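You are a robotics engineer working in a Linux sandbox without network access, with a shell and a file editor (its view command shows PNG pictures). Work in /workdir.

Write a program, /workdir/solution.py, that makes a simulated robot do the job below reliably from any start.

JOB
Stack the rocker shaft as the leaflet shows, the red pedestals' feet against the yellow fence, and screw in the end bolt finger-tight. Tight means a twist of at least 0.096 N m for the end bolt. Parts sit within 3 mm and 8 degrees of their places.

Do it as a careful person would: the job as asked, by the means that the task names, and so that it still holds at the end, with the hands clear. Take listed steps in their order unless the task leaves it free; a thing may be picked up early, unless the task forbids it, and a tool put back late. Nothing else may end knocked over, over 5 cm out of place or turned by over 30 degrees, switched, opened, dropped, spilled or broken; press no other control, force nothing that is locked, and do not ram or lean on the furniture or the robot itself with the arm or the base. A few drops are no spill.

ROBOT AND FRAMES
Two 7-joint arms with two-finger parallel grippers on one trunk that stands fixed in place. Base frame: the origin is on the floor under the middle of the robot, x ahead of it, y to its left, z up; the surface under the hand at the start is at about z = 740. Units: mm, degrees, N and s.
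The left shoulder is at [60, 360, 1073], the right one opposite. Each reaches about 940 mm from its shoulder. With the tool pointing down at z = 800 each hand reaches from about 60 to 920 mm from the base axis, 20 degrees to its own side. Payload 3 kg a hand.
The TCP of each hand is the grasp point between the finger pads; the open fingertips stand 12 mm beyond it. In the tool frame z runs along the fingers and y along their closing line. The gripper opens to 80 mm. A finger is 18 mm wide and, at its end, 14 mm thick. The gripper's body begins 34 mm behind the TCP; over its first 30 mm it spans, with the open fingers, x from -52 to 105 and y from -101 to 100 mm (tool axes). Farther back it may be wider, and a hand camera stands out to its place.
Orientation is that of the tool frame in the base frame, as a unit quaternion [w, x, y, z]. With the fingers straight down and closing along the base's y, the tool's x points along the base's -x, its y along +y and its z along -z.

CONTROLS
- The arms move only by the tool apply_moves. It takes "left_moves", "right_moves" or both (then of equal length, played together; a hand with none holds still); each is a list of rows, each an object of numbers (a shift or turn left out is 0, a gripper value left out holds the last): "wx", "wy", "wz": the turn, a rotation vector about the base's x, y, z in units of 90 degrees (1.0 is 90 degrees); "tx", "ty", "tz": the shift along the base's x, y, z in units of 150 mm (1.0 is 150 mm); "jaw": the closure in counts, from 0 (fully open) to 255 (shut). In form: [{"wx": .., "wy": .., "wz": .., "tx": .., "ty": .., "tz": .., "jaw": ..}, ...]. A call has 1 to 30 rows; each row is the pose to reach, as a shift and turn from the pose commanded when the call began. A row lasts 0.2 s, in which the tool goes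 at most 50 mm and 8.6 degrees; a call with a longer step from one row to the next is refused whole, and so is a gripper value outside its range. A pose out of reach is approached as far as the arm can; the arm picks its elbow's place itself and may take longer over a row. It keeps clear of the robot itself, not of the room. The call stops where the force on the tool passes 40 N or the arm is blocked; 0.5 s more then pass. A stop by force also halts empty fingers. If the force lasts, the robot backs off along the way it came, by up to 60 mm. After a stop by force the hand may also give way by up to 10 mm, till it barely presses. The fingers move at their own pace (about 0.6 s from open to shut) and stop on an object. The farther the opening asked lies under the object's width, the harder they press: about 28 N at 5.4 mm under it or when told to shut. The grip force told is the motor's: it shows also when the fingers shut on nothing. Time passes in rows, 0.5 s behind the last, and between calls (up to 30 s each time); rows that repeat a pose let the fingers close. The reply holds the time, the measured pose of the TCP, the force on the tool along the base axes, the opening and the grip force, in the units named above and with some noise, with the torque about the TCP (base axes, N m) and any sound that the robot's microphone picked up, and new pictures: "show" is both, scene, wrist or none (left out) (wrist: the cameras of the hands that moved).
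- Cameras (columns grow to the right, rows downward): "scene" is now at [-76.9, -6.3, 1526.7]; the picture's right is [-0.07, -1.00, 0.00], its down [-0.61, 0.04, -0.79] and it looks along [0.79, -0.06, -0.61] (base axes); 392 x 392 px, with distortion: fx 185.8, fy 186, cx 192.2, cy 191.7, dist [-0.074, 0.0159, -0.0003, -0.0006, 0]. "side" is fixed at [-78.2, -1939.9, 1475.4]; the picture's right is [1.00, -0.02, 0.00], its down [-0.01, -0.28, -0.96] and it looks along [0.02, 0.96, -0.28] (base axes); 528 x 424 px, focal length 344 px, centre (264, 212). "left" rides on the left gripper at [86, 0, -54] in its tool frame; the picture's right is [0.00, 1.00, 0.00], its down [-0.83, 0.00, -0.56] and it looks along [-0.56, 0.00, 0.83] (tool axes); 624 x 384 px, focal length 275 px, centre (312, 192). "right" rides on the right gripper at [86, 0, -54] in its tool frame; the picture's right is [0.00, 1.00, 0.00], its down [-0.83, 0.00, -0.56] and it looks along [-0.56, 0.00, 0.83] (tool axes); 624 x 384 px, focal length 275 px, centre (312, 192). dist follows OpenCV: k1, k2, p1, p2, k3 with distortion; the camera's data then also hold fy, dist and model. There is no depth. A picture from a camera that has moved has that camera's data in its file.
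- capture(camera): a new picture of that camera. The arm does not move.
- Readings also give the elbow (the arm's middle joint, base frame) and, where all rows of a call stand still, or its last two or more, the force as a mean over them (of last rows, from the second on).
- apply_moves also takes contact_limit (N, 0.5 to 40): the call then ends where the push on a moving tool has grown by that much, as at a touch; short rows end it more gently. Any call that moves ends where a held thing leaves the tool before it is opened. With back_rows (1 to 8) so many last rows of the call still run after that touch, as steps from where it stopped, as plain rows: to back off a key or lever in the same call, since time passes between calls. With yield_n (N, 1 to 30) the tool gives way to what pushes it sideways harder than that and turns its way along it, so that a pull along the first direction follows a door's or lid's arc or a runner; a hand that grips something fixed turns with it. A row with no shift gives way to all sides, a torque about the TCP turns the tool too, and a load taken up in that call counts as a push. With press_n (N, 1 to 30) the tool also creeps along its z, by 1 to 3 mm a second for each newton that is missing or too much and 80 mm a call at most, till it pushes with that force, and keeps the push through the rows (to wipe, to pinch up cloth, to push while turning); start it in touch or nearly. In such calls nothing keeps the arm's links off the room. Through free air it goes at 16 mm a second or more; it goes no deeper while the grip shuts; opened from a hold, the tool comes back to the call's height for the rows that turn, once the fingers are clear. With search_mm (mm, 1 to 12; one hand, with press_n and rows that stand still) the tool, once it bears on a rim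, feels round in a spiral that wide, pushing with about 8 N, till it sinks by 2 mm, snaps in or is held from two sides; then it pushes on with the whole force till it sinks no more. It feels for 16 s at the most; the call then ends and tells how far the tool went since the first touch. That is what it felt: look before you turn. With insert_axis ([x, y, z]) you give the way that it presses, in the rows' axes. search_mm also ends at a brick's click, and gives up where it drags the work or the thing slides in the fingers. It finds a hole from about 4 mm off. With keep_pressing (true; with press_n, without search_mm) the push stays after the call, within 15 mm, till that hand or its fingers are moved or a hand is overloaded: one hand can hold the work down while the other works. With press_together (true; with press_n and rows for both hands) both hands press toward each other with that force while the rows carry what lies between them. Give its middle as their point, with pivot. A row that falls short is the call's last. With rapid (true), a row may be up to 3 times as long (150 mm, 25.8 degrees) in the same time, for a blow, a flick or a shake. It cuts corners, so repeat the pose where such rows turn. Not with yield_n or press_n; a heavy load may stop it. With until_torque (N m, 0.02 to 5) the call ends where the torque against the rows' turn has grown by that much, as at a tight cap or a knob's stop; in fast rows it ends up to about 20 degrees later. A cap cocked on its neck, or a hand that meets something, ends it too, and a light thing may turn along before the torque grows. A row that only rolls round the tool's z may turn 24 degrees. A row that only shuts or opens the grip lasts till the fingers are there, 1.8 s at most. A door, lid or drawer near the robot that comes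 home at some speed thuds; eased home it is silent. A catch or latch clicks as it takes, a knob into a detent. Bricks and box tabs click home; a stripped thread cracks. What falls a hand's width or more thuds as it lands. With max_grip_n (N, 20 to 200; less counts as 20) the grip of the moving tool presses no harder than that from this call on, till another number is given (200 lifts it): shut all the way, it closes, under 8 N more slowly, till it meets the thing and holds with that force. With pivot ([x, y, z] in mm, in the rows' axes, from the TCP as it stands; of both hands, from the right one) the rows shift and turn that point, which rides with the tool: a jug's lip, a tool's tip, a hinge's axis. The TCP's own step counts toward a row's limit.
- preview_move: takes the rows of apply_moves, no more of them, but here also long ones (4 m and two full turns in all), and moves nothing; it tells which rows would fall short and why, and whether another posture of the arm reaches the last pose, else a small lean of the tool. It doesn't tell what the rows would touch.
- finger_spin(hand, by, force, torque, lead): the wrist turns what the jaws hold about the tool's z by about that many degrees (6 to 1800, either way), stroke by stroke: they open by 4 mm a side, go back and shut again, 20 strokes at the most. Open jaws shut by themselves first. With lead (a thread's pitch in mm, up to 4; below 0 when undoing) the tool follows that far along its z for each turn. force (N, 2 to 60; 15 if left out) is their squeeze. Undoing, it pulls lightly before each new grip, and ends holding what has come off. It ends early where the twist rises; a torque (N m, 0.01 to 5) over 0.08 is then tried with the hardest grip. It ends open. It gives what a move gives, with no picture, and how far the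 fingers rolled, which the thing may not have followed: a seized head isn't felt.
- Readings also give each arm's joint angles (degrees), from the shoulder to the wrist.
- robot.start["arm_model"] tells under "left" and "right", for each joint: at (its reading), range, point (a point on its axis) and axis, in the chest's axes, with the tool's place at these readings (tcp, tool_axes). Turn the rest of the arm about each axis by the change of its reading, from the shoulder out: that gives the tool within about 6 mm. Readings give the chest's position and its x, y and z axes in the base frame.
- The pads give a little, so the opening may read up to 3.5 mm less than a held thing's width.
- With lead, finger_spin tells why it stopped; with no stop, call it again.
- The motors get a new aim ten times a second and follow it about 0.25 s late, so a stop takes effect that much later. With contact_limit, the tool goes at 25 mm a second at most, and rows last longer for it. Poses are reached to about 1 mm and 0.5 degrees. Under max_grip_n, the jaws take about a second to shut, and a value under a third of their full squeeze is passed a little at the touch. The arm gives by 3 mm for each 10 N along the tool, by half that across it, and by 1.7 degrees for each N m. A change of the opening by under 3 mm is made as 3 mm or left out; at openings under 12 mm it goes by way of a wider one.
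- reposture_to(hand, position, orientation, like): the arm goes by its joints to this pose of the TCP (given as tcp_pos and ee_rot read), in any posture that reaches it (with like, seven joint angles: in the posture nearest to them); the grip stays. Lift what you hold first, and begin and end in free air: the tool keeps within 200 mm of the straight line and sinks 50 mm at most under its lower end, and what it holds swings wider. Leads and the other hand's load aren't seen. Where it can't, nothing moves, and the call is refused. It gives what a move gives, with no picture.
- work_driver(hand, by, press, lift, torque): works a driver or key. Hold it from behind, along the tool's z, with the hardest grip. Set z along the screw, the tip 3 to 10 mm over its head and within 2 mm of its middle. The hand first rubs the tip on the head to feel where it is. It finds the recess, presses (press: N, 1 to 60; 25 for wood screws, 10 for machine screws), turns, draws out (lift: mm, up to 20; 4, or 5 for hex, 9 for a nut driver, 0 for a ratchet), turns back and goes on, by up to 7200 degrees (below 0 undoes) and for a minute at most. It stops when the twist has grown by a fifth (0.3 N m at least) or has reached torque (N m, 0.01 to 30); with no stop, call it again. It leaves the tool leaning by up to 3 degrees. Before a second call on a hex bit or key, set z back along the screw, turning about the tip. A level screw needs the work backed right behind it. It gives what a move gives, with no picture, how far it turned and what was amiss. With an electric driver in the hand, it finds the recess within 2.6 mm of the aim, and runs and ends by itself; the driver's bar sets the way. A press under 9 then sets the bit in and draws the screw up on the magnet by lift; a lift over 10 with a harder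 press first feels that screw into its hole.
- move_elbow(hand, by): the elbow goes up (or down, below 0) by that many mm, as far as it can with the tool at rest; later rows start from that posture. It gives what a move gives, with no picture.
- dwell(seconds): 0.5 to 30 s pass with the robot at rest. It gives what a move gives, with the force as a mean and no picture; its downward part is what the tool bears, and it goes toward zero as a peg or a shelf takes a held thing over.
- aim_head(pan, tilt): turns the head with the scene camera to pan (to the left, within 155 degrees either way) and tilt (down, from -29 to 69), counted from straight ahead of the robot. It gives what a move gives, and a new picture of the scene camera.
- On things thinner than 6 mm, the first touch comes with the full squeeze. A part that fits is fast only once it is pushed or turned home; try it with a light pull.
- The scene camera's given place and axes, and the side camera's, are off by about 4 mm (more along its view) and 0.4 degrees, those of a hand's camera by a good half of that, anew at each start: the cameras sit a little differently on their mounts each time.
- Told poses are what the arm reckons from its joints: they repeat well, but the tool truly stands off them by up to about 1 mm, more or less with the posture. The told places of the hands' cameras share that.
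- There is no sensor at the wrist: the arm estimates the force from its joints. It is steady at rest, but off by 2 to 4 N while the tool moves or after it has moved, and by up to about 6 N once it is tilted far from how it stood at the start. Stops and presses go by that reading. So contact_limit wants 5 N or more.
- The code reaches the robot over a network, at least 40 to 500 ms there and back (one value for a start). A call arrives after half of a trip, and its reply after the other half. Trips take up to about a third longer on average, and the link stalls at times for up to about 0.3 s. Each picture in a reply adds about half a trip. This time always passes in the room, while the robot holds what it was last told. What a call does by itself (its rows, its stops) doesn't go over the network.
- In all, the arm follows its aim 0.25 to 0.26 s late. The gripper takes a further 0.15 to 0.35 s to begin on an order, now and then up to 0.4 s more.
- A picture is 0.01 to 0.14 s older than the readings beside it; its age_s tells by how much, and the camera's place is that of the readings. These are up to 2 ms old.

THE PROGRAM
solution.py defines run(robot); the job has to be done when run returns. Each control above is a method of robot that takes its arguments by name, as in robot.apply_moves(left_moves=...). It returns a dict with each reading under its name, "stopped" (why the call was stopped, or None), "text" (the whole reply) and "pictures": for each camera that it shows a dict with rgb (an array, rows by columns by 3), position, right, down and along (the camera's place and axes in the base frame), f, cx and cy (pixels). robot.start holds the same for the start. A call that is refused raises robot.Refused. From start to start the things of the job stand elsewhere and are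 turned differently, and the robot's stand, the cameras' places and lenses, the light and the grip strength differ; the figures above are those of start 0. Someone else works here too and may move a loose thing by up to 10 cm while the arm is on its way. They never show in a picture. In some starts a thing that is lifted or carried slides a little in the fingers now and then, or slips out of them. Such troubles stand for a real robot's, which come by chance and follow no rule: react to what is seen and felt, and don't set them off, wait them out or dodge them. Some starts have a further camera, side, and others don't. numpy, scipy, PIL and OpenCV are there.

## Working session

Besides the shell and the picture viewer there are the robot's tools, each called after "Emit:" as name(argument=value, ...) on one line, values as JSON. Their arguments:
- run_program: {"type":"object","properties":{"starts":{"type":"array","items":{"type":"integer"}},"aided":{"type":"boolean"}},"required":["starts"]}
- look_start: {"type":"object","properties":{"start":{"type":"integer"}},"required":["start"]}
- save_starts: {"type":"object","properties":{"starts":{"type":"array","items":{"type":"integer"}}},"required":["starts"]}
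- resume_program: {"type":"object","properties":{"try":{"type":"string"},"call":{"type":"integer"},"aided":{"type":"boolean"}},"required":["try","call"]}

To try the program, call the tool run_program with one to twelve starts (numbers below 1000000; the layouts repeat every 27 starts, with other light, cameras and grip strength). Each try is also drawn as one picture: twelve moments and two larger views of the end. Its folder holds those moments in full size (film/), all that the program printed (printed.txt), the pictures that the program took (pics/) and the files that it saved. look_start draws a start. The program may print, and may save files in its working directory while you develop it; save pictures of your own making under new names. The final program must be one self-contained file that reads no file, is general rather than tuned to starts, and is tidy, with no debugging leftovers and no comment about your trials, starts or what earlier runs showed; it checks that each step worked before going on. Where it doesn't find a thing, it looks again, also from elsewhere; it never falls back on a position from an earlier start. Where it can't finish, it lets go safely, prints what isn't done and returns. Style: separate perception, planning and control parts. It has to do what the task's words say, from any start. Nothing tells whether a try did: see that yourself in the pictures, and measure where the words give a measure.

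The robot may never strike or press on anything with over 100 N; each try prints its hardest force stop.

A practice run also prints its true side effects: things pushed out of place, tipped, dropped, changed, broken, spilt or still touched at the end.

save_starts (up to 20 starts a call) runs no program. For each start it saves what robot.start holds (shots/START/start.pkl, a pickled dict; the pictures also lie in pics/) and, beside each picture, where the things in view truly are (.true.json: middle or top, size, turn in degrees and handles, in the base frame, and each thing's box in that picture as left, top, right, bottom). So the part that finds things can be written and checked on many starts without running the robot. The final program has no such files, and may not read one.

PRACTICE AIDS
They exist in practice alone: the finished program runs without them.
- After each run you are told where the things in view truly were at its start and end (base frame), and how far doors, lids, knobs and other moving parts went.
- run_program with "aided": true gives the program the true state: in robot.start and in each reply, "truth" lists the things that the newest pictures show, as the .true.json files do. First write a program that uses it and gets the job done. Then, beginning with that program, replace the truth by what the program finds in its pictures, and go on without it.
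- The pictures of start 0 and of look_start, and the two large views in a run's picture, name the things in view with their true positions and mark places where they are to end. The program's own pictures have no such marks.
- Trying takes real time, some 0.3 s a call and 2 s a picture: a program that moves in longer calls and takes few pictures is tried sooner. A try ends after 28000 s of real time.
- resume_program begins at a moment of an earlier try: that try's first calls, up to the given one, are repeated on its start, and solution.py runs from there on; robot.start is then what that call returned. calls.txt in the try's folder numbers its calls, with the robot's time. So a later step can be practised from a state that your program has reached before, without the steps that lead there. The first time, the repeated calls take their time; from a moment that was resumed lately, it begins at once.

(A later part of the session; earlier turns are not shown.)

```bash
cd /workdir; ls; wc -l src/*.py
```

```text
__pycache__
ba.py
build.sh
c1.py
c1x.py
dbg.py
dev.py
e1.py
e10.py
e11.py
e12.py
e13.py
e2.py
e3.py
e4.py
e5.py
e6.py
e7.py
e8.py
e9.py
ed.py
fingfit.py
kin.py
lg.sh
mk.sh
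o1.txt
o2.txt
o24.txt
p1.py
p2.py
p3.py
p4.py
p5.py
pics
rp.py
runs
shots
sol.py
sol_032.py
solution.py
src
src_bak030
src_bak032
src_bak034
start0
t1.py
t10.py
t11.py
t12.py
t13.py
t14.py
t15.py
t16.py
t17.py
t18.py
t19.py
t2.py
t20.py
t21.py
t22.py
t23.py
t24.py
t25.py
t26.py
t27.py
t28.py
t29.py
t3.py
t30.py
t31.py
t32.py
t33.py
t34.py
t35.py
t36.py
t37.py
t38.py
t39.py
t4.py
t40.py
t41.py
t42.py
t43.py
t44.py
t45.py
t46.py
t47.py
t48.py
t49.py
t5.py
t50.py
t51.py
t52.py
t53.py
t54.py
t55.py
t6.py
t7.py
t8.py
t9.py
util.py
v
x1.py
x2.py
x_24.py
x_body.py
x_bolt.py
x_first.py
x_spr.py
x_sq.py
xh.py
xlib.py
ylib.py
   119 src/a_base.py
   152 src/b_parts.py
   211 src/c_view.py
    86 src/d_fit.py
   277 src/e_find.py
    67 src/e_look.py
   162 src/f_reach.py
   535 src/g_plan.py
    96 src/h_arm.py
   517 src/i_task.py
  2222 total
```

```bash
cd /workdir; cat src/g_plan.py
```

```text
# ======================================================================================================
# Planning: holds
# ======================================================================================================

MIDDLE_YAW = {"left": -72.0, "right": 72.0}  # of what each wrist can turn


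@dataclass(frozen=True, eq=False)
class Hold:
    """How a hand meets a part: this point of the part's frame lies at this point of the tool's frame."""
    point: tuple
    at: tuple
    width: float          # of the part between the pads
    turn: float = 180.0   # the hand's yaw less the part's
    pitch: float = 0.0    # the hand's, when the part is upright
    roll: float = 0.0
    opening: float = 80.0
    push: tuple = None    # the way in which it pushes the part, if it can't drag it any other way
    flaw: float = 0.0     # how badly it suits that, in mm of room

    def pose(self, thing, near_yaw):
        yaw = near_yaw + wrap(thing.yaw + self.turn - near_yaw)
        return hand_pose(thing.world(self.point), (yaw, self.pitch - self.lean(thing), self.roll), self.at)

    def lean(self, thing):
        return np.cos(np.radians(self.turn)) * thing.tilt

    def part(self, kind, pose):
        """The part that a hand at this pose, with the hold's own pitch, has in its fingers."""
        spin = 180 - self.turn
        return Thing(kind, tool_point(pose, self.at) - rot_z(pose[3] - self.turn) @ self.point, pose[3] - 180, 0, spin)

    def as_found(self, thing, pose, width):
        """The hold in which a hand at this pose truly has its part."""
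        at = (thing.world(self.point) - pose[:3]) @ tool_axes(*pose[3:])
        return replace(self, at=at, width=width, turn=pose[3] - thing.yaw - thing.spin, pitch=self.pitch - thing.tilt)

    def is_like(self, other, kind):
        """Whether it is as good as the other hold.  The bolt has to lie on the axis about which the wrist spins."""
        if kind is BOLT:
            return np.hypot(*self.at[:2]) < 1.5 and self.at[2] < 13 and abs(self.pitch) < 5
        slid = np.linalg.norm(np.subtract(self.at, other.at))
        return slid < 4.5 and abs(wrap(self.turn - other.turn)) < 12 and abs(self.pitch - other.pitch) < 15

    def turned(self, thing, turn, pitch, **changes):
        """This hold with the hand at that pitch as the thing lies now."""
        hold = replace(self, turn=turn, **changes)
        return replace(hold, pitch=pitch + hold.lean(thing))


def around(middles, offsets):
    return tuple(middle + offset for offset in offsets for middle in middles)


ANY_TURN = tuple(range(0, 360, 15))
ROCKER_GRIPS = ((Hold((4, -5, 7), (0, 0, 6.5), 68.1), (180, 0)),
                (Hold((0, 0, 7), (0, 0, 6.5), 24.4), around((90, 270), (0, -15, 15))))
# For each kind its grips with the turns that suit them.  The first one takes a part down the shaft.
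GRIPS = {
    BLACK_ROCKER: ROCKER_GRIPS,
    SILVER_ROCKER: ROCKER_GRIPS,
    PEDESTAL: ((Hold((25.5, 0, 8.5), (7.5, 0, 9.5), 37.3), (180,)),
               (Hold((22, 0, 9), (0, 0, 6.5), 37.3), (0, 180)),
               (Hold((8.5, 0, 9), (0, 0, 6.5), 42.5), (90, 270))),
    BANJO: ((Hold((0, 0, 5), (0, 0, 8.5), 25.8), around((180, 0), (0, -20, 20, -40, 40))),),
    SPRING: ((Hold((0, 0, 10), (0, 0, 5), 20.2), ANY_TURN),),
    RING: ((Hold((0, 0, 2.5), (0, 0, 5.5), 21.6), ANY_TURN),),
    WASHER: ((Hold((0, 0, 2), (0, 0, 9), 26.5), ANY_TURN),),
    BOLT: ((Hold((0, 0, 17), (0, 0, 9), 17.5), tuple(range(30, 360, 60))),),
}
SHAFT_PITCHES, CARRY_PITCHES = (0, -15), (0, -12, 10, -24, 20, -35, -44)
PITCH_RANGE = (-43, 26)  # of a hand whose fingers are down on the table
MOST_TURN = 77           # of a part that is picked up there, and let go of a little higher
MOST_FALL = 20.0         # by how much higher
# How a part on the shaft is turned straight: two fingertips push a rocker square, or pinch the banjo's nipple.
ROCKER_SQUARING = Hold((-10.4, -2.5, 7), (0, 0, 10), 34, 193.5, opening=34)
SQUARING = {BLACK_ROCKER: ROCKER_SQUARING, SILVER_ROCKER: ROCKER_SQUARING, BANJO: Hold((-15.5, 0, 7), (0, 0, 12), 0, opening=60)}


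def squaring_shifts(kind, turn):
    """The way of the fingertips, which follow the arc of a rocker's foremost end: a straight push would jam on it."""
    end, angle = ((-16, 24, 0), turn + 10) if turn >= 0 else ((-3, -31, 0), turn - 10)
    arc = [(rot_z(share * angle) @ end - end) * (kind is not BANJO) - [4 * share, 0, 0] for share in np.linspace(1, 0, 5)]
    return [arc[0] + [-25, -6, 6], *arc, [-44, -10, 10]]


def shaft_grips(thing):
    """The grips, turns and pitches with which a thing can go straight to its place in the stack."""
    grip, turns = GRIPS[thing.kind][0]
    if thing.leaning:
        yield grip, 0, -thing.tilt
    elif thing.upright:
        for pitch in SHAFT_PITCHES[:1 if thing.kind is BOLT else None]:
            yield from ((grip, turn, pitch) for turn in (turns if thing.kind.round or thing.kind is BOLT else turns[:1]))


def righting(thing):
    """The next tilt toward upright at which a thing comes to rest, and the nearest to it that one turn of the hand gives."""
    rest = max([0, *(tilt for tilt, spin in thing.kind.falls if abs(spin - thing.spin) < 45 and tilt < thing.tilt - 30)])
    return rest, max(rest, thing.tilt - MOST_TURN + 10 * (rest == 0))


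def ways_to_leave(thing):
    """The pairs of such tilts with which a thing may be put down: nearer to upright, or else as it lay."""
    return dict.fromkeys([righting(thing), (thing.tilt, thing.tilt)])


def carry_grips(thing, tilt):
    """The grips, turns and pitches with which a thing can be let go of elsewhere at this tilt."""
    if thing.upright:
        for pitch, (grip, turns) in product(CARRY_PITCHES, GRIPS[thing.kind]):
            yield from ((grip, turn, pitch) for turn in turns)
        return
    across = (rot_z(-thing.spin) @ [0, 1, 0])
    low, high = np.sort(thing.kind.corners @ across)[[0, -1]]
    middle = thing.kind.cloud.mean(0) * [1, 1, 0] + thing.kind.height / 2 * UP
    grip = Hold(middle + ((low + high) / 2 - middle @ across) * across, (0, 0, 6), high - low - 1)
    spare = max(0, np.ptp(PITCH_RANGE) - (thing.tilt - tilt))
    for share in (0.5, 0.1, 0.9, 0.3, 0.7) if spare else (0,):
        yield grip, 0, PITCH_RANGE[0] + share * spare
        yield grip, 180, PITCH_RANGE[1] - share * spare


def clear_of_floor(hand, hold, thing):
    """The hold, taken nearer to the fingertips if they would else touch what the thing lies on."""
    pose = hold.pose(thing, 0)
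    lift = max(0, min(thing.floor, TABLE + RACK_TOP) + hand_depths(hand, pose, hold.opening)[:6].max() - pose[2])
    return replace(hold, at=hold.at - lift * tool_axes(*pose[3:])[2])


def pressing_points(thing, way):
    """Points of the thing's frame where a fingertip can press on it to drag it that way, the handiest first."""
    if not thing.upright:
        return [(np.r_[thing.middle[:2], thing.world(thing.kind.corners)[:, 2].max()] - thing.place) @ thing.axes]
    points = []
    for outline, _, top in thing.kind.slabs[-1 if thing.kind is BOLT else 0:]:
        outward = outline - outline.mean(0)
        inset = outline - 4.5 * outward / np.linalg.norm(outward, axis=1, keepdims=True)
        points.append(np.c_[inset, np.full(len(inset), top)])
    points = np.vstack(points)
    best = [np.argmax(thing.world(points) @ rot_z(angle) @ way) for angle in (0, -50, 50)]
    return list(points[list(dict.fromkeys(best))])


def pressing_hold(thing, point, yaw, pitch, roll, opening):
    """The hold in which the lowest corner of the fingers is on that point of the thing."""
    opening = np.clip(opening, 0, 80)
    corners = grid([-8.5, 8.5], [-opening / 2 - 14.5, opening / 2 + 14.5], [11])
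    corner = corners[(corners @ tool_axes(yaw, pitch, roll)[2]).argmin()]
    return Hold(point, corner, 0, roll=roll, opening=opening).turned(thing, yaw - thing.yaw, pitch)


def pushing_hold(thing, ways, *values):
    """The hold in which a fingertip's face leans over a spring's rim to push it one of these ways; so it doesn't tip."""
    hold = pressing_hold(thing, None, *values)
    edges = -np.diag(np.sign(hold.at))        # from the lowest corner; each stands square on one of the faces that meet there
    rising = edges @ tool_axes(*values[:3]).T
    facings = -rising * [1, 1, 0] / (np.hypot(*rising.T[:2])[:, None] + 1e-9)
    flaws = np.linalg.norm(facings[:, None] - ways, axis=2).min(1) + np.maximum(np.abs(rising[:, 2] - 0.65) - 0.22, 0)
    face = flaws.argmin()
    slopes = unit(np.delete(rising[:, 2], face) + 1e-9)
    return replace(hold, point=(thing.kind.height * UP - 10 * facings[face]) @ thing.axes, push=facings[face], flaw=40 * flaws[face],
                   at=hold.at + (4.5 * slopes[::-1] + 0.5 * slopes) @ np.delete(edges, face, 0))


def drag_shifts(hand, hold):
    """By how much a part in this hold may be dragged toward the hand's side, the best first."""
    if hold.push is not None:
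        return np.outer([90, 60, 35], hold.push)  # on a long push it would roll off the fingertip
    shifts = [shift for shift in grid([0, -25, -50, -80, 20], [150, 120, 90, 60, 35, 15], [0]) if shift[1] - shift[0] > 30]
    return np.multiply(sorted(shifts, key=lambda shift: 0.6 * shift[0] - shift[1]), [1, SIDE[hand], 0])


# ======================================================================================================
# Planning: actions
# ======================================================================================================

TRANSIT = TABLE + SHAFT_TOP + 40  # a TCP this high takes the hand and its load over everything
HOVER, NEAR = 90.0, 35.0          # heights over a part from which the hand looks at it
LIFT_OFF = 20.0                   # the height by which it draws back from a part that it has put somewhere
FROM_ABOVE = np.outer([HOVER, NEAR, 22], UP)
POSTURE = np.array([-10.0, 18, 46, 110, -55, 38, -112])  # at the post: the elbow out, so that the wrist can swing low
ABOVE = 9.0                       # the height over the shaft's end from which a part is fed on
MOST_TRIED = 5                    # parts that are thought of moving, to get at one
SQUEEZE = -5.0                    # the room that a slow hand may make do with, if there is no other way


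@dataclass
class Action:
    """A hand's visit to a part, to stack it, to carry it off or to drag it off."""
    purpose: str
    hand: str
    thing: Thing
    hold: Hold
    way: list             # from the hand's post to the first stop of the entry
    room: float           # the least on that way
    entry: np.ndarray     # three stops before the part, as shifts from it
    pose: np.ndarray      # at the part
    joints: np.ndarray    # at the part
    target: Thing = None  # where the part ends, if on the table
    onward: list = None   # from the part to its target


@dataclass
class Threading:
    """The poses that take a held part onto the shaft and down to its seat."""
    target: Thing
    above: np.ndarray
    on: np.ndarray
    swing: list
    release: np.ndarray
    away: np.ndarray


class Planner:
    def __init__(self, models, scene):
        self.models, self.scene = models, scene
        self.postures = {hand: (models[hand].follow(POSTURE, self.post(hand)) or [POSTURE])[0] for hand in HANDS}
        self.joints = dict(self.postures)  # of each arm as it last stood at its post
        self.pressings = {}                # what the slow search for a way to press on a part has found
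        self.failed = []                   # poses at a part from which nothing came

    def post(self, hand):
        """Where a hand starts and ends each action: before the shaft's end, its camera looking straight down."""
        stand = self.scene.stand
        return np.r_[stand.world([-75, 0, TRANSIT - TABLE]), stand.yaw - 180 * SIDE[hand], -CAMERA_TILT, 0]

    def obstacles(self, without=None, parts=True):
        scene = self.scene
        things = [scene.stand, *scene.stack, *(thing for thing in scene.things if parts or thing.kind is RACK)]
        return Obstacles([leaflet_bulk(scene.leaflets), *(bulk(thing) for thing in things if thing is not without)])

    def hands_for(self, thing):
        return sorted(HANDS, key=lambda hand: np.linalg.norm(self.models[hand].shoulder - thing.place))

    # ---- ways ----

    def sidesteps(self, pose):
        """Shifts that may take a hand out from behind the stand, to the side on which its wrist is."""
        side = np.sign(tool_point(pose, -WRIST_HEIGHT * UP)[1] - self.scene.stand.place[1])
        return np.array([[-20, 120, 0], [20, 120, 0], [-60, 120, 0], [0, 70, 0], [-40, 60, 0], [-15, 30, 0]]) * [1, side, 0]

    def ways_up(self, hand, pose):
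        """Ways from a pose near the table to the hand's post."""
        inward = unit((self.models[hand].shoulder - pose[:3]) * [1, 1, 0])
        backward = -tool_axes(*pose[3:])[:, 2] * [1, 1, 0]
        hub = np.array([520, 220 * SIDE[hand], TRANSIT, pose[3], 0, 0])
        for shift in (0 * inward, 250 * backward, 70 * inward, 120 * np.array([0, SIDE[hand], 0]), 140 * inward):
            top = at_height(moved(pose, shift), max(TRANSIT, pose[2]))
            yield [pose, top, self.post(hand)]
            yield [pose, top, hub, self.post(hand)]

    def way_home(self, hand, joints, pose, opening, obstacles):
        """The roomiest way to the post from wherever the hand is, and its room."""
        best = [at_height(pose, max(TRANSIT, pose[2])), self.post(hand)], -AMPLE
        for shift in (0 * UP, NEAR * UP, HOVER * UP, -60 * tool_axes(*pose[3:])[:, 2], *self.sidesteps(pose)):
            first = moved(pose, shift)
            start = obstacles.trace(self.models[hand], joints, [pose, first], opening, least=SQUEEZE)
            for way in self.ways_up(hand, first) if start else ():
                traced = obstacles.trace(self.models[hand], start[0], way, opening, least=best[1] + 2)
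                if traced:
                    best = way, min(traced[1], start[1])
                if best[1] > AMPLE / 2:
                    return best
        return best

    def visit(self, purpose, hand, thing, hold, obstacles, least=-0.01, entry=FROM_ABOVE):
        """The action that brings the hand to this hold, or None if there is no way."""
        model, pose = self.models[hand], hold.pose(thing, MIDDLE_YAW[hand])
        stops = [*(moved(pose, shift) for shift in entry), pose]
        if model.stretched(pose)[0] < -2 or min(obstacles.hand_room(hand, stop, hold.opening) for stop in stops) < least:
            return None
        if any(np.abs(pose - other).max() < 5 for other in self.failed):
            return None
        load = None if purpose == "drag" else (bulk(thing) - pose[:3]) @ tool_axes(*pose[3:])
        for way in self.ways_up(hand, stops[0]):
            above = obstacles.trace(model, self.joints[hand], way[::-1], hold.opening, load, least)
            if above:
                down = obstacles.trace(model, above[0], stops, hold.opening, least=least)
                return down and Action(purpose, hand, thing, hold, way[::-1], above[1], entry, pose, down[0])
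< truncated lines 282-301 >
...lambda entry: entry[0])[:30]:
            action = self.visit(purpose, hand, thing, hold, obstacles)
            if action:
                yield action

    # ---- stacking ----

    def threading(self, hand, kind, hold):
        """How a part in this hold goes from the hand's post to its seat; None if it can't."""
        scene, model, end = self.scene, self.models[hand], self.scene.shaft_ends[hand]
        obstacles, post = self.obstacles(), self.post(hand)
        bottom = end[2] - 2.5 if kind is BOLT else scene.seat + end[2] - TABLE - SHAFT_TOP
        # The last two are taken from the side, where no rocker arm lies under the fingers.
        facing = post[3] + 90 * SIDE[hand] * (kind in (WASHER, BOLT))
        yaw = facing - hold.turn if kind.round or kind is BOLT else scene.stand.yaw
        target = Thing(kind, np.r_[end[:2], bottom], yaw)
        seated = hold.pose(target, facing)

        def pose(rise, pitch=hold.pitch):
            return hand_pose(target.world(hold.point) + rise * UP, (seated[3], pitch, 0), hold.at)

        def clear(pose, away):
            return min(obstacles.hand_room(hand, *state) for state in product((pose, moved(pose, away / 3)), (hold.width, hold.opening))) >= 0

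        top = end[2] - bottom
        swung, backward = -84 if kind is PEDESTAL else -75, rot_z(seated[3]) @ [60, 0, 15]
        for pitch, away, most in ((hold.pitch, 40 * UP, 11), (swung, backward, 50)):
            for fall in np.arange(0.5, min(most, max(top - 2, 1)), 1.2):
                release = pose(fall, pitch)
                if not clear(release, away):
                    continue
                depth = max(top - min(9.5 + kind.height, 17 + kind.height / 2), fall)
                swing = [] if pitch == hold.pitch else [pose(depth, pitch - 4), pose(depth, pitch)]
                plan = Threading(target, pose(top + ABOVE), pose(depth), swing, release, moved(release, away))
                stops = [post, at_height(plan.above, TRANSIT), plan.on, *swing[1:], release]
                down = obstacles.trace(model, self.joints[hand], stops, hold.width, about=hold.at)
                if down and obstacles.trace(model, down[0], [release, plan.away, post], hold.opening):
                    return plan
                if not obstacles.trace(model, self.joints[hand], stops[:-1], hold.width, about=hold.at):
                    break
        return None

    def squaring(self, hand, thing, turn):
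        """The way on which the fingertips turn a stacked part straight; None if there is none.  It ends before the part."""
        hold, obstacles, post = SQUARING[thing.kind], self.obstacles(thing), self.post(hand)
        thing = replace(thing, place=np.r_[self.scene.shaft_ends[hand][:2], thing.place[2]])
        for sweep, pitch, rise in product((turn, turn / 3), (-82, -75, -68), range(0, 10, 2)):
            pose = moved(replace(hold, pitch=pitch).pose(thing, post[3]), rise * UP)
            way = [moved(pose, thing.axes @ shift) for shift in squaring_shifts(thing.kind, sweep)]
            if obstacles.hand_room(hand, pose, hold.opening) >= 0 and \
                    obstacles.trace(self.models[hand], self.joints[hand], [post, way[-1], *way], hold.opening):
                return way
        return None

    def stacking(self, thing, obstacles):
        """An action that takes this part straight to the shaft, or None."""
        known = {}
        for action in self.gripping("stack", thing, list(shaft_grips(thing)), obstacles):
            key = action.hand, action.hold.pitch
            if key not in known:
                known[key] = self.threading(action.hand, thing.kind, action.hold)
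            if known[key]:
                return action
        return None

    # ---- making room ----

    def free_spots(self, hand, thing):
        """Places on the table with room all round, those handy for this hand first."""
        spots = self.scene.spots
        spots = spots[spots[:, 0] < self.scene.stand.place[0] - 90]
        room = self.obstacles(thing).tree.query(spots)[0]
        cost = np.linalg.norm(spots[:, :2] - [510, 170 * SIDE[hand]], axis=1) + 8 * np.maximum(75 - room, 0)
        chosen = []
        for spot in spots[np.argsort(cost)]:
            if len(chosen) < 3 and all(np.linalg.norm(spot - other) > 90 for other in chosen):
                chosen.append(spot)
        return chosen

    def handy(self, thing, obstacles):
        """Whether a part that lies so could be stacked at once, or else be turned toward upright."""
        if any(shaft_grips(thing)):
            return bool(self.stacking(thing, obstacles))
        return any(self.gripping("carry", thing, list(carry_grips(thing, righting(thing)[1])), obstacles))

    def setting_down(self, hand, thing, hold, tilts, joints, starts, obstacles):
        """Where a held thing can be put so that it is easy to take again, and the way there from one of the starts.

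        `tilts` tells how it is to come to rest, and how it is to be let go of."""
        model, around_it = self.models[hand], self.obstacles(thing)
        yaws = sorted(range(0, 360, 45), key=lambda yaw: abs(wrap(yaw + hold.turn - starts[0][0][3])))
        for spot, yaw in product(self.free_spots(hand, thing), yaws):
            target, let_go = (resting(thing.kind, spot, yaw, tilt, thing.spin) for tilt in tilts)
            pose = hold.pose(let_go, MIDDLE_YAW[hand])
            fall = max(0.5, TABLE + hand_depths(hand, pose, hold.opening).max() - pose[2])
            pose = moved(pose, fall * UP)
            hover = moved(pose, HOVER * UP)
            load = (bulk(let_go) - pose[:3]) @ tool_axes(*pose[3:])
            if fall > MOST_FALL or around_it.hand_room(hand, pose, hold.opening) < -0.01:
                continue
            for start, top in product(starts, (hover, at_height(hover, TRANSIT))):
                over = obstacles.trace(model, joints, [*start, top, hover], hold.width, load)
                if over and around_it.trace(model, over[0], [hover, pose], hold.opening):
                    if self.handy(target, around_it):
                        return target, [*start, top, hover, pose]
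                    break
        return None

    def putting_aside(self, hand, thing, hold):
        """The same for a hand at its post."""
        places = (self.setting_down(hand, thing, hold, tilts, self.joints[hand], [[self.post(hand)]], self.obstacles())
                  for tilts in ways_to_leave(thing))
        return next(filter(None, places), None)

    def carrying(self, thing, obstacles):
        """Actions that carry a part to a free place.  Those that turn a fallen one toward upright come first."""
        for tilts, turn in product(ways_to_leave(thing), (0, 90, 45, 90) if thing.on_its_head else (0,)):
            thing.yaw += turn  # on its head the bolt is round, so it can be tipped to any side
            for action in islice(self.gripping("carry", thing, list(carry_grips(thing, tilts[1])), obstacles), 6):
                joints = self.models[action.hand].follow(action.joints, action.way[-1])
                starts = [action.way[:-2:-1], action.way[:-3:-1], action.way[:0:-1]]
                found = joints and self.setting_down(action.hand, thing, action.hold, tilts, joints[0], starts, obstacles)
                if found:
                    yield replace(action, target=found[0], onward=found[1])

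    def touches(self, hand, thing, obstacles):
        """Functions that give, for the hand's angles and opening, a hold in which it can drag a part to its side."""
        side = np.array([0, SIDE[hand], 0])
        if thing.kind is not SPRING or not thing.upright:
            return [partial(pressing_hold, thing, point) for point in pressing_points(thing, side)]
        ways = [rot_z(angle * SIDE[hand]) @ side for angle in np.arange(-20, 100, 2)]
        ways = [way for way in ways if obstacles.let_slide(bulk(thing), 60 * way)]
        return [partial(pushing_hold, thing, np.array(ways))] if ways else []

    def pressing(self, hand, thing, coarse, fine):
        """Holds in which a fingertip is on a part, found by a search for the roomiest pose; with their room."""
        model = self.models[hand]

        def room_at(pose, opening, obstacles):
            reach, spheres = model.stretched(pose)
            return min(2 * reach - 2, obstacles.hand_room(hand, pose, opening) if reach > -40 else 0, obstacles.arm_room(hand, *spheres) - 3)

        def room(hold, obstacles):
            pose = hold.pose(thing, MIDDLE_YAW[hand])
            first = room_at(pose, hold.opening, obstacles)
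            return first if hold.push is None or first < -15 else min(first, room_at(moved(pose, 40 * hold.push), hold.opening, obstacles))

        def cost(values, touch, obstacles):
            hold, twist = touch(*values), abs(values[0] - MIDDLE_YAW[hand])
            return hold.flaw - min(room(hold, obstacles), 10) + np.abs(values[1:3]).sum() / 50 + max(0, twist - 165)

        def improved(values, touch, step, count, obstacles):
            simplex = values + np.r_[np.zeros((1, 4)), step * np.eye(4)]
            best = minimize(cost, values, (touch, obstacles), "Nelder-Mead", options=dict(initial_simplex=simplex, maxfev=count))
            return best.fun, best.x, touch

        angles = grid(MIDDLE_YAW[hand] + span(160, 20), np.arange(-55, 35, 14), span(55, 11), [0, 80])
        trials = [(cost(values, touch, coarse), values, touch) for touch in self.touches(hand, thing, coarse) for values in angles]
        for keep, *search_by in ((40, 7, 40, coarse), (14, 5, 100, coarse), (8, 3, 120, fine)):
            unlike = []
            for _, values, touch in sorted(trials, key=lambda trial: trial[0]):
                if len(unlike) < keep and all(np.abs(values - other).max() > 21 for other, _ in unlike):
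                    unlike.append((values, touch))
            trials = [improved(*start, *search_by) for start in unlike]
        holds = [touch(*values) for _, values, touch in trials]
        return [(room(hold, fine), hand, hold) for hold in holds if hold.flaw < 6]

    def dragging(self, thing, obstacles):
        """Actions that drag a part out of a corner where the fingers can't close on it."""
        coarse, obstacles = obstacles, Obstacles([obstacles.points, fine_bulk(self.scene.stand, self.scene.leaflets)])
        case = thing, len(self.scene.stack), *thing.place.round(), round(thing.yaw)
        if case not in self.pressings:
            self.pressings[case] = [entry for hand in HANDS if thing.floor == TABLE for entry in self.pressing(hand, thing, coarse, obstacles)]
        holds = [(room - slack, hand, hold) for room, hand, hold in self.pressings[case] for slack in (0.7, 2.5)]
        for room, hand, hold in sorted(holds, key=lambda entry: -entry[0]):
            least, sidesteps = np.clip(room, SQUEEZE, 0), self.sidesteps(hold.pose(thing, 0))
            entries = [FROM_ABOVE] + [np.array([shift + HOVER * UP, shift + NEAR * UP, 14 * UP]) for shift in sidesteps]
            action = next(filter(None, (self.visit("drag", hand, thing, hold, obstacles, least, entry) for entry in entries)), None)
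            for shift in drag_shifts(hand, hold) if action else ():
                onward = [action.pose, moved(action.pose, shift), moved(action.pose, shift + LIFT_OFF * UP)]
                end = obstacles.let_slide(bulk(thing), shift) and obstacles.trace(self.models[hand], action.joints, onward, hold.opening, least=least)
                if end and self.way_home(hand, end[0], onward[-1], hold.opening, coarse)[1] >= least:
                    yield replace(action, target=replace(thing, place=thing.place + shift), onward=onward)
                    break

    def in_the_way(self, action):
        """The loose parts that the hand, or the part that it drags, would touch."""
        hand, thing, dragged = action.hand, action.thing, action.purpose == "drag"
        ways = [[moved(action.pose, shift) for shift in (0 * UP, 0 * UP, *action.entry[::-1])], action.onward if dragged else []]
        states = [(pose, reached[1]) for way in ways for pose, reached in self.models[hand].along(action.joints, way) if reached]
        swept = np.vstack([bulk(thing) + share * dragged * (action.target.place - thing.place) for share in np.linspace(0, 1, 20)])

        def touched(other):
            alone = Obstacles([bulk(other)], table=-np.inf, other_arm=np.inf)
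            return alone.distance(swept) < 3 * dragged or any(
                min(alone.hand_room(hand, pose, action.hold.opening), alone.arm_room(hand, *spheres)) < -1 for pose, spheres in states)

        return [other for other in self.scene.things if other is not thing and other.kind is not RACK and touched(other)]

    def freeing(self, thing, tried):
        """The next action that helps to get this part into the open: on the part itself or on one in its way.

        The list `tried` collects the parts that have been thought of."""
        if thing in tried or len(tried) >= MOST_TRIED:
            return None
        tried.append(thing)
        action = next(self.carrying(thing, self.obstacles(thing)), None)
        if action:
            return action
        fixed, options = self.obstacles(thing, parts=False), []
        for action in chain(islice(self.carrying(thing, fixed), 2), islice(self.dragging(thing, fixed), 4)):
            blockers = self.in_the_way(action)
            if not blockers:
                return action
            options.append(blockers)
            if action.purpose == "carry" and len(tried) == 1:
                break
        return next(filter(None, (self.freeing(blocker, tried) for blocker in chain(*sorted(options, key=len)))), None)

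    def cornered(self):
        """The parts behind the stand, which get harder to reach as the stack grows; the outermost first."""
        stand = self.scene.stand
        places = {thing: (thing.middle - stand.place) @ stand.axes for thing in self.scene.things if thing.kind is not RACK}
        return sorted((thing for thing, (x, y, _) in places.items() if x > 55 and abs(y) < (75 if thing.upright else 100)),
                      key=lambda thing: -abs(places[thing][1]))

    def next_action(self, kind):
        """What to do next so that a part of this kind gets onto the shaft; None if nothing helps."""
        # Parts at the front go first: they are in the way of the hand while the stack is low.
        things = sorted((thing for thing in self.scene.things if thing.kind is kind),
                        key=lambda thing: np.linalg.norm(thing.place - self.scene.stand.world([-150, 0, 0])))
        actions = chain((self.freeing(thing, []) for thing in self.cornered() if not self.scene.stack),
                        (self.stacking(thing, self.obstacles(thing)) for thing in things),
                        (self.freeing(thing, []) for thing in things))
        return next(filter(None, actions), None)
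```

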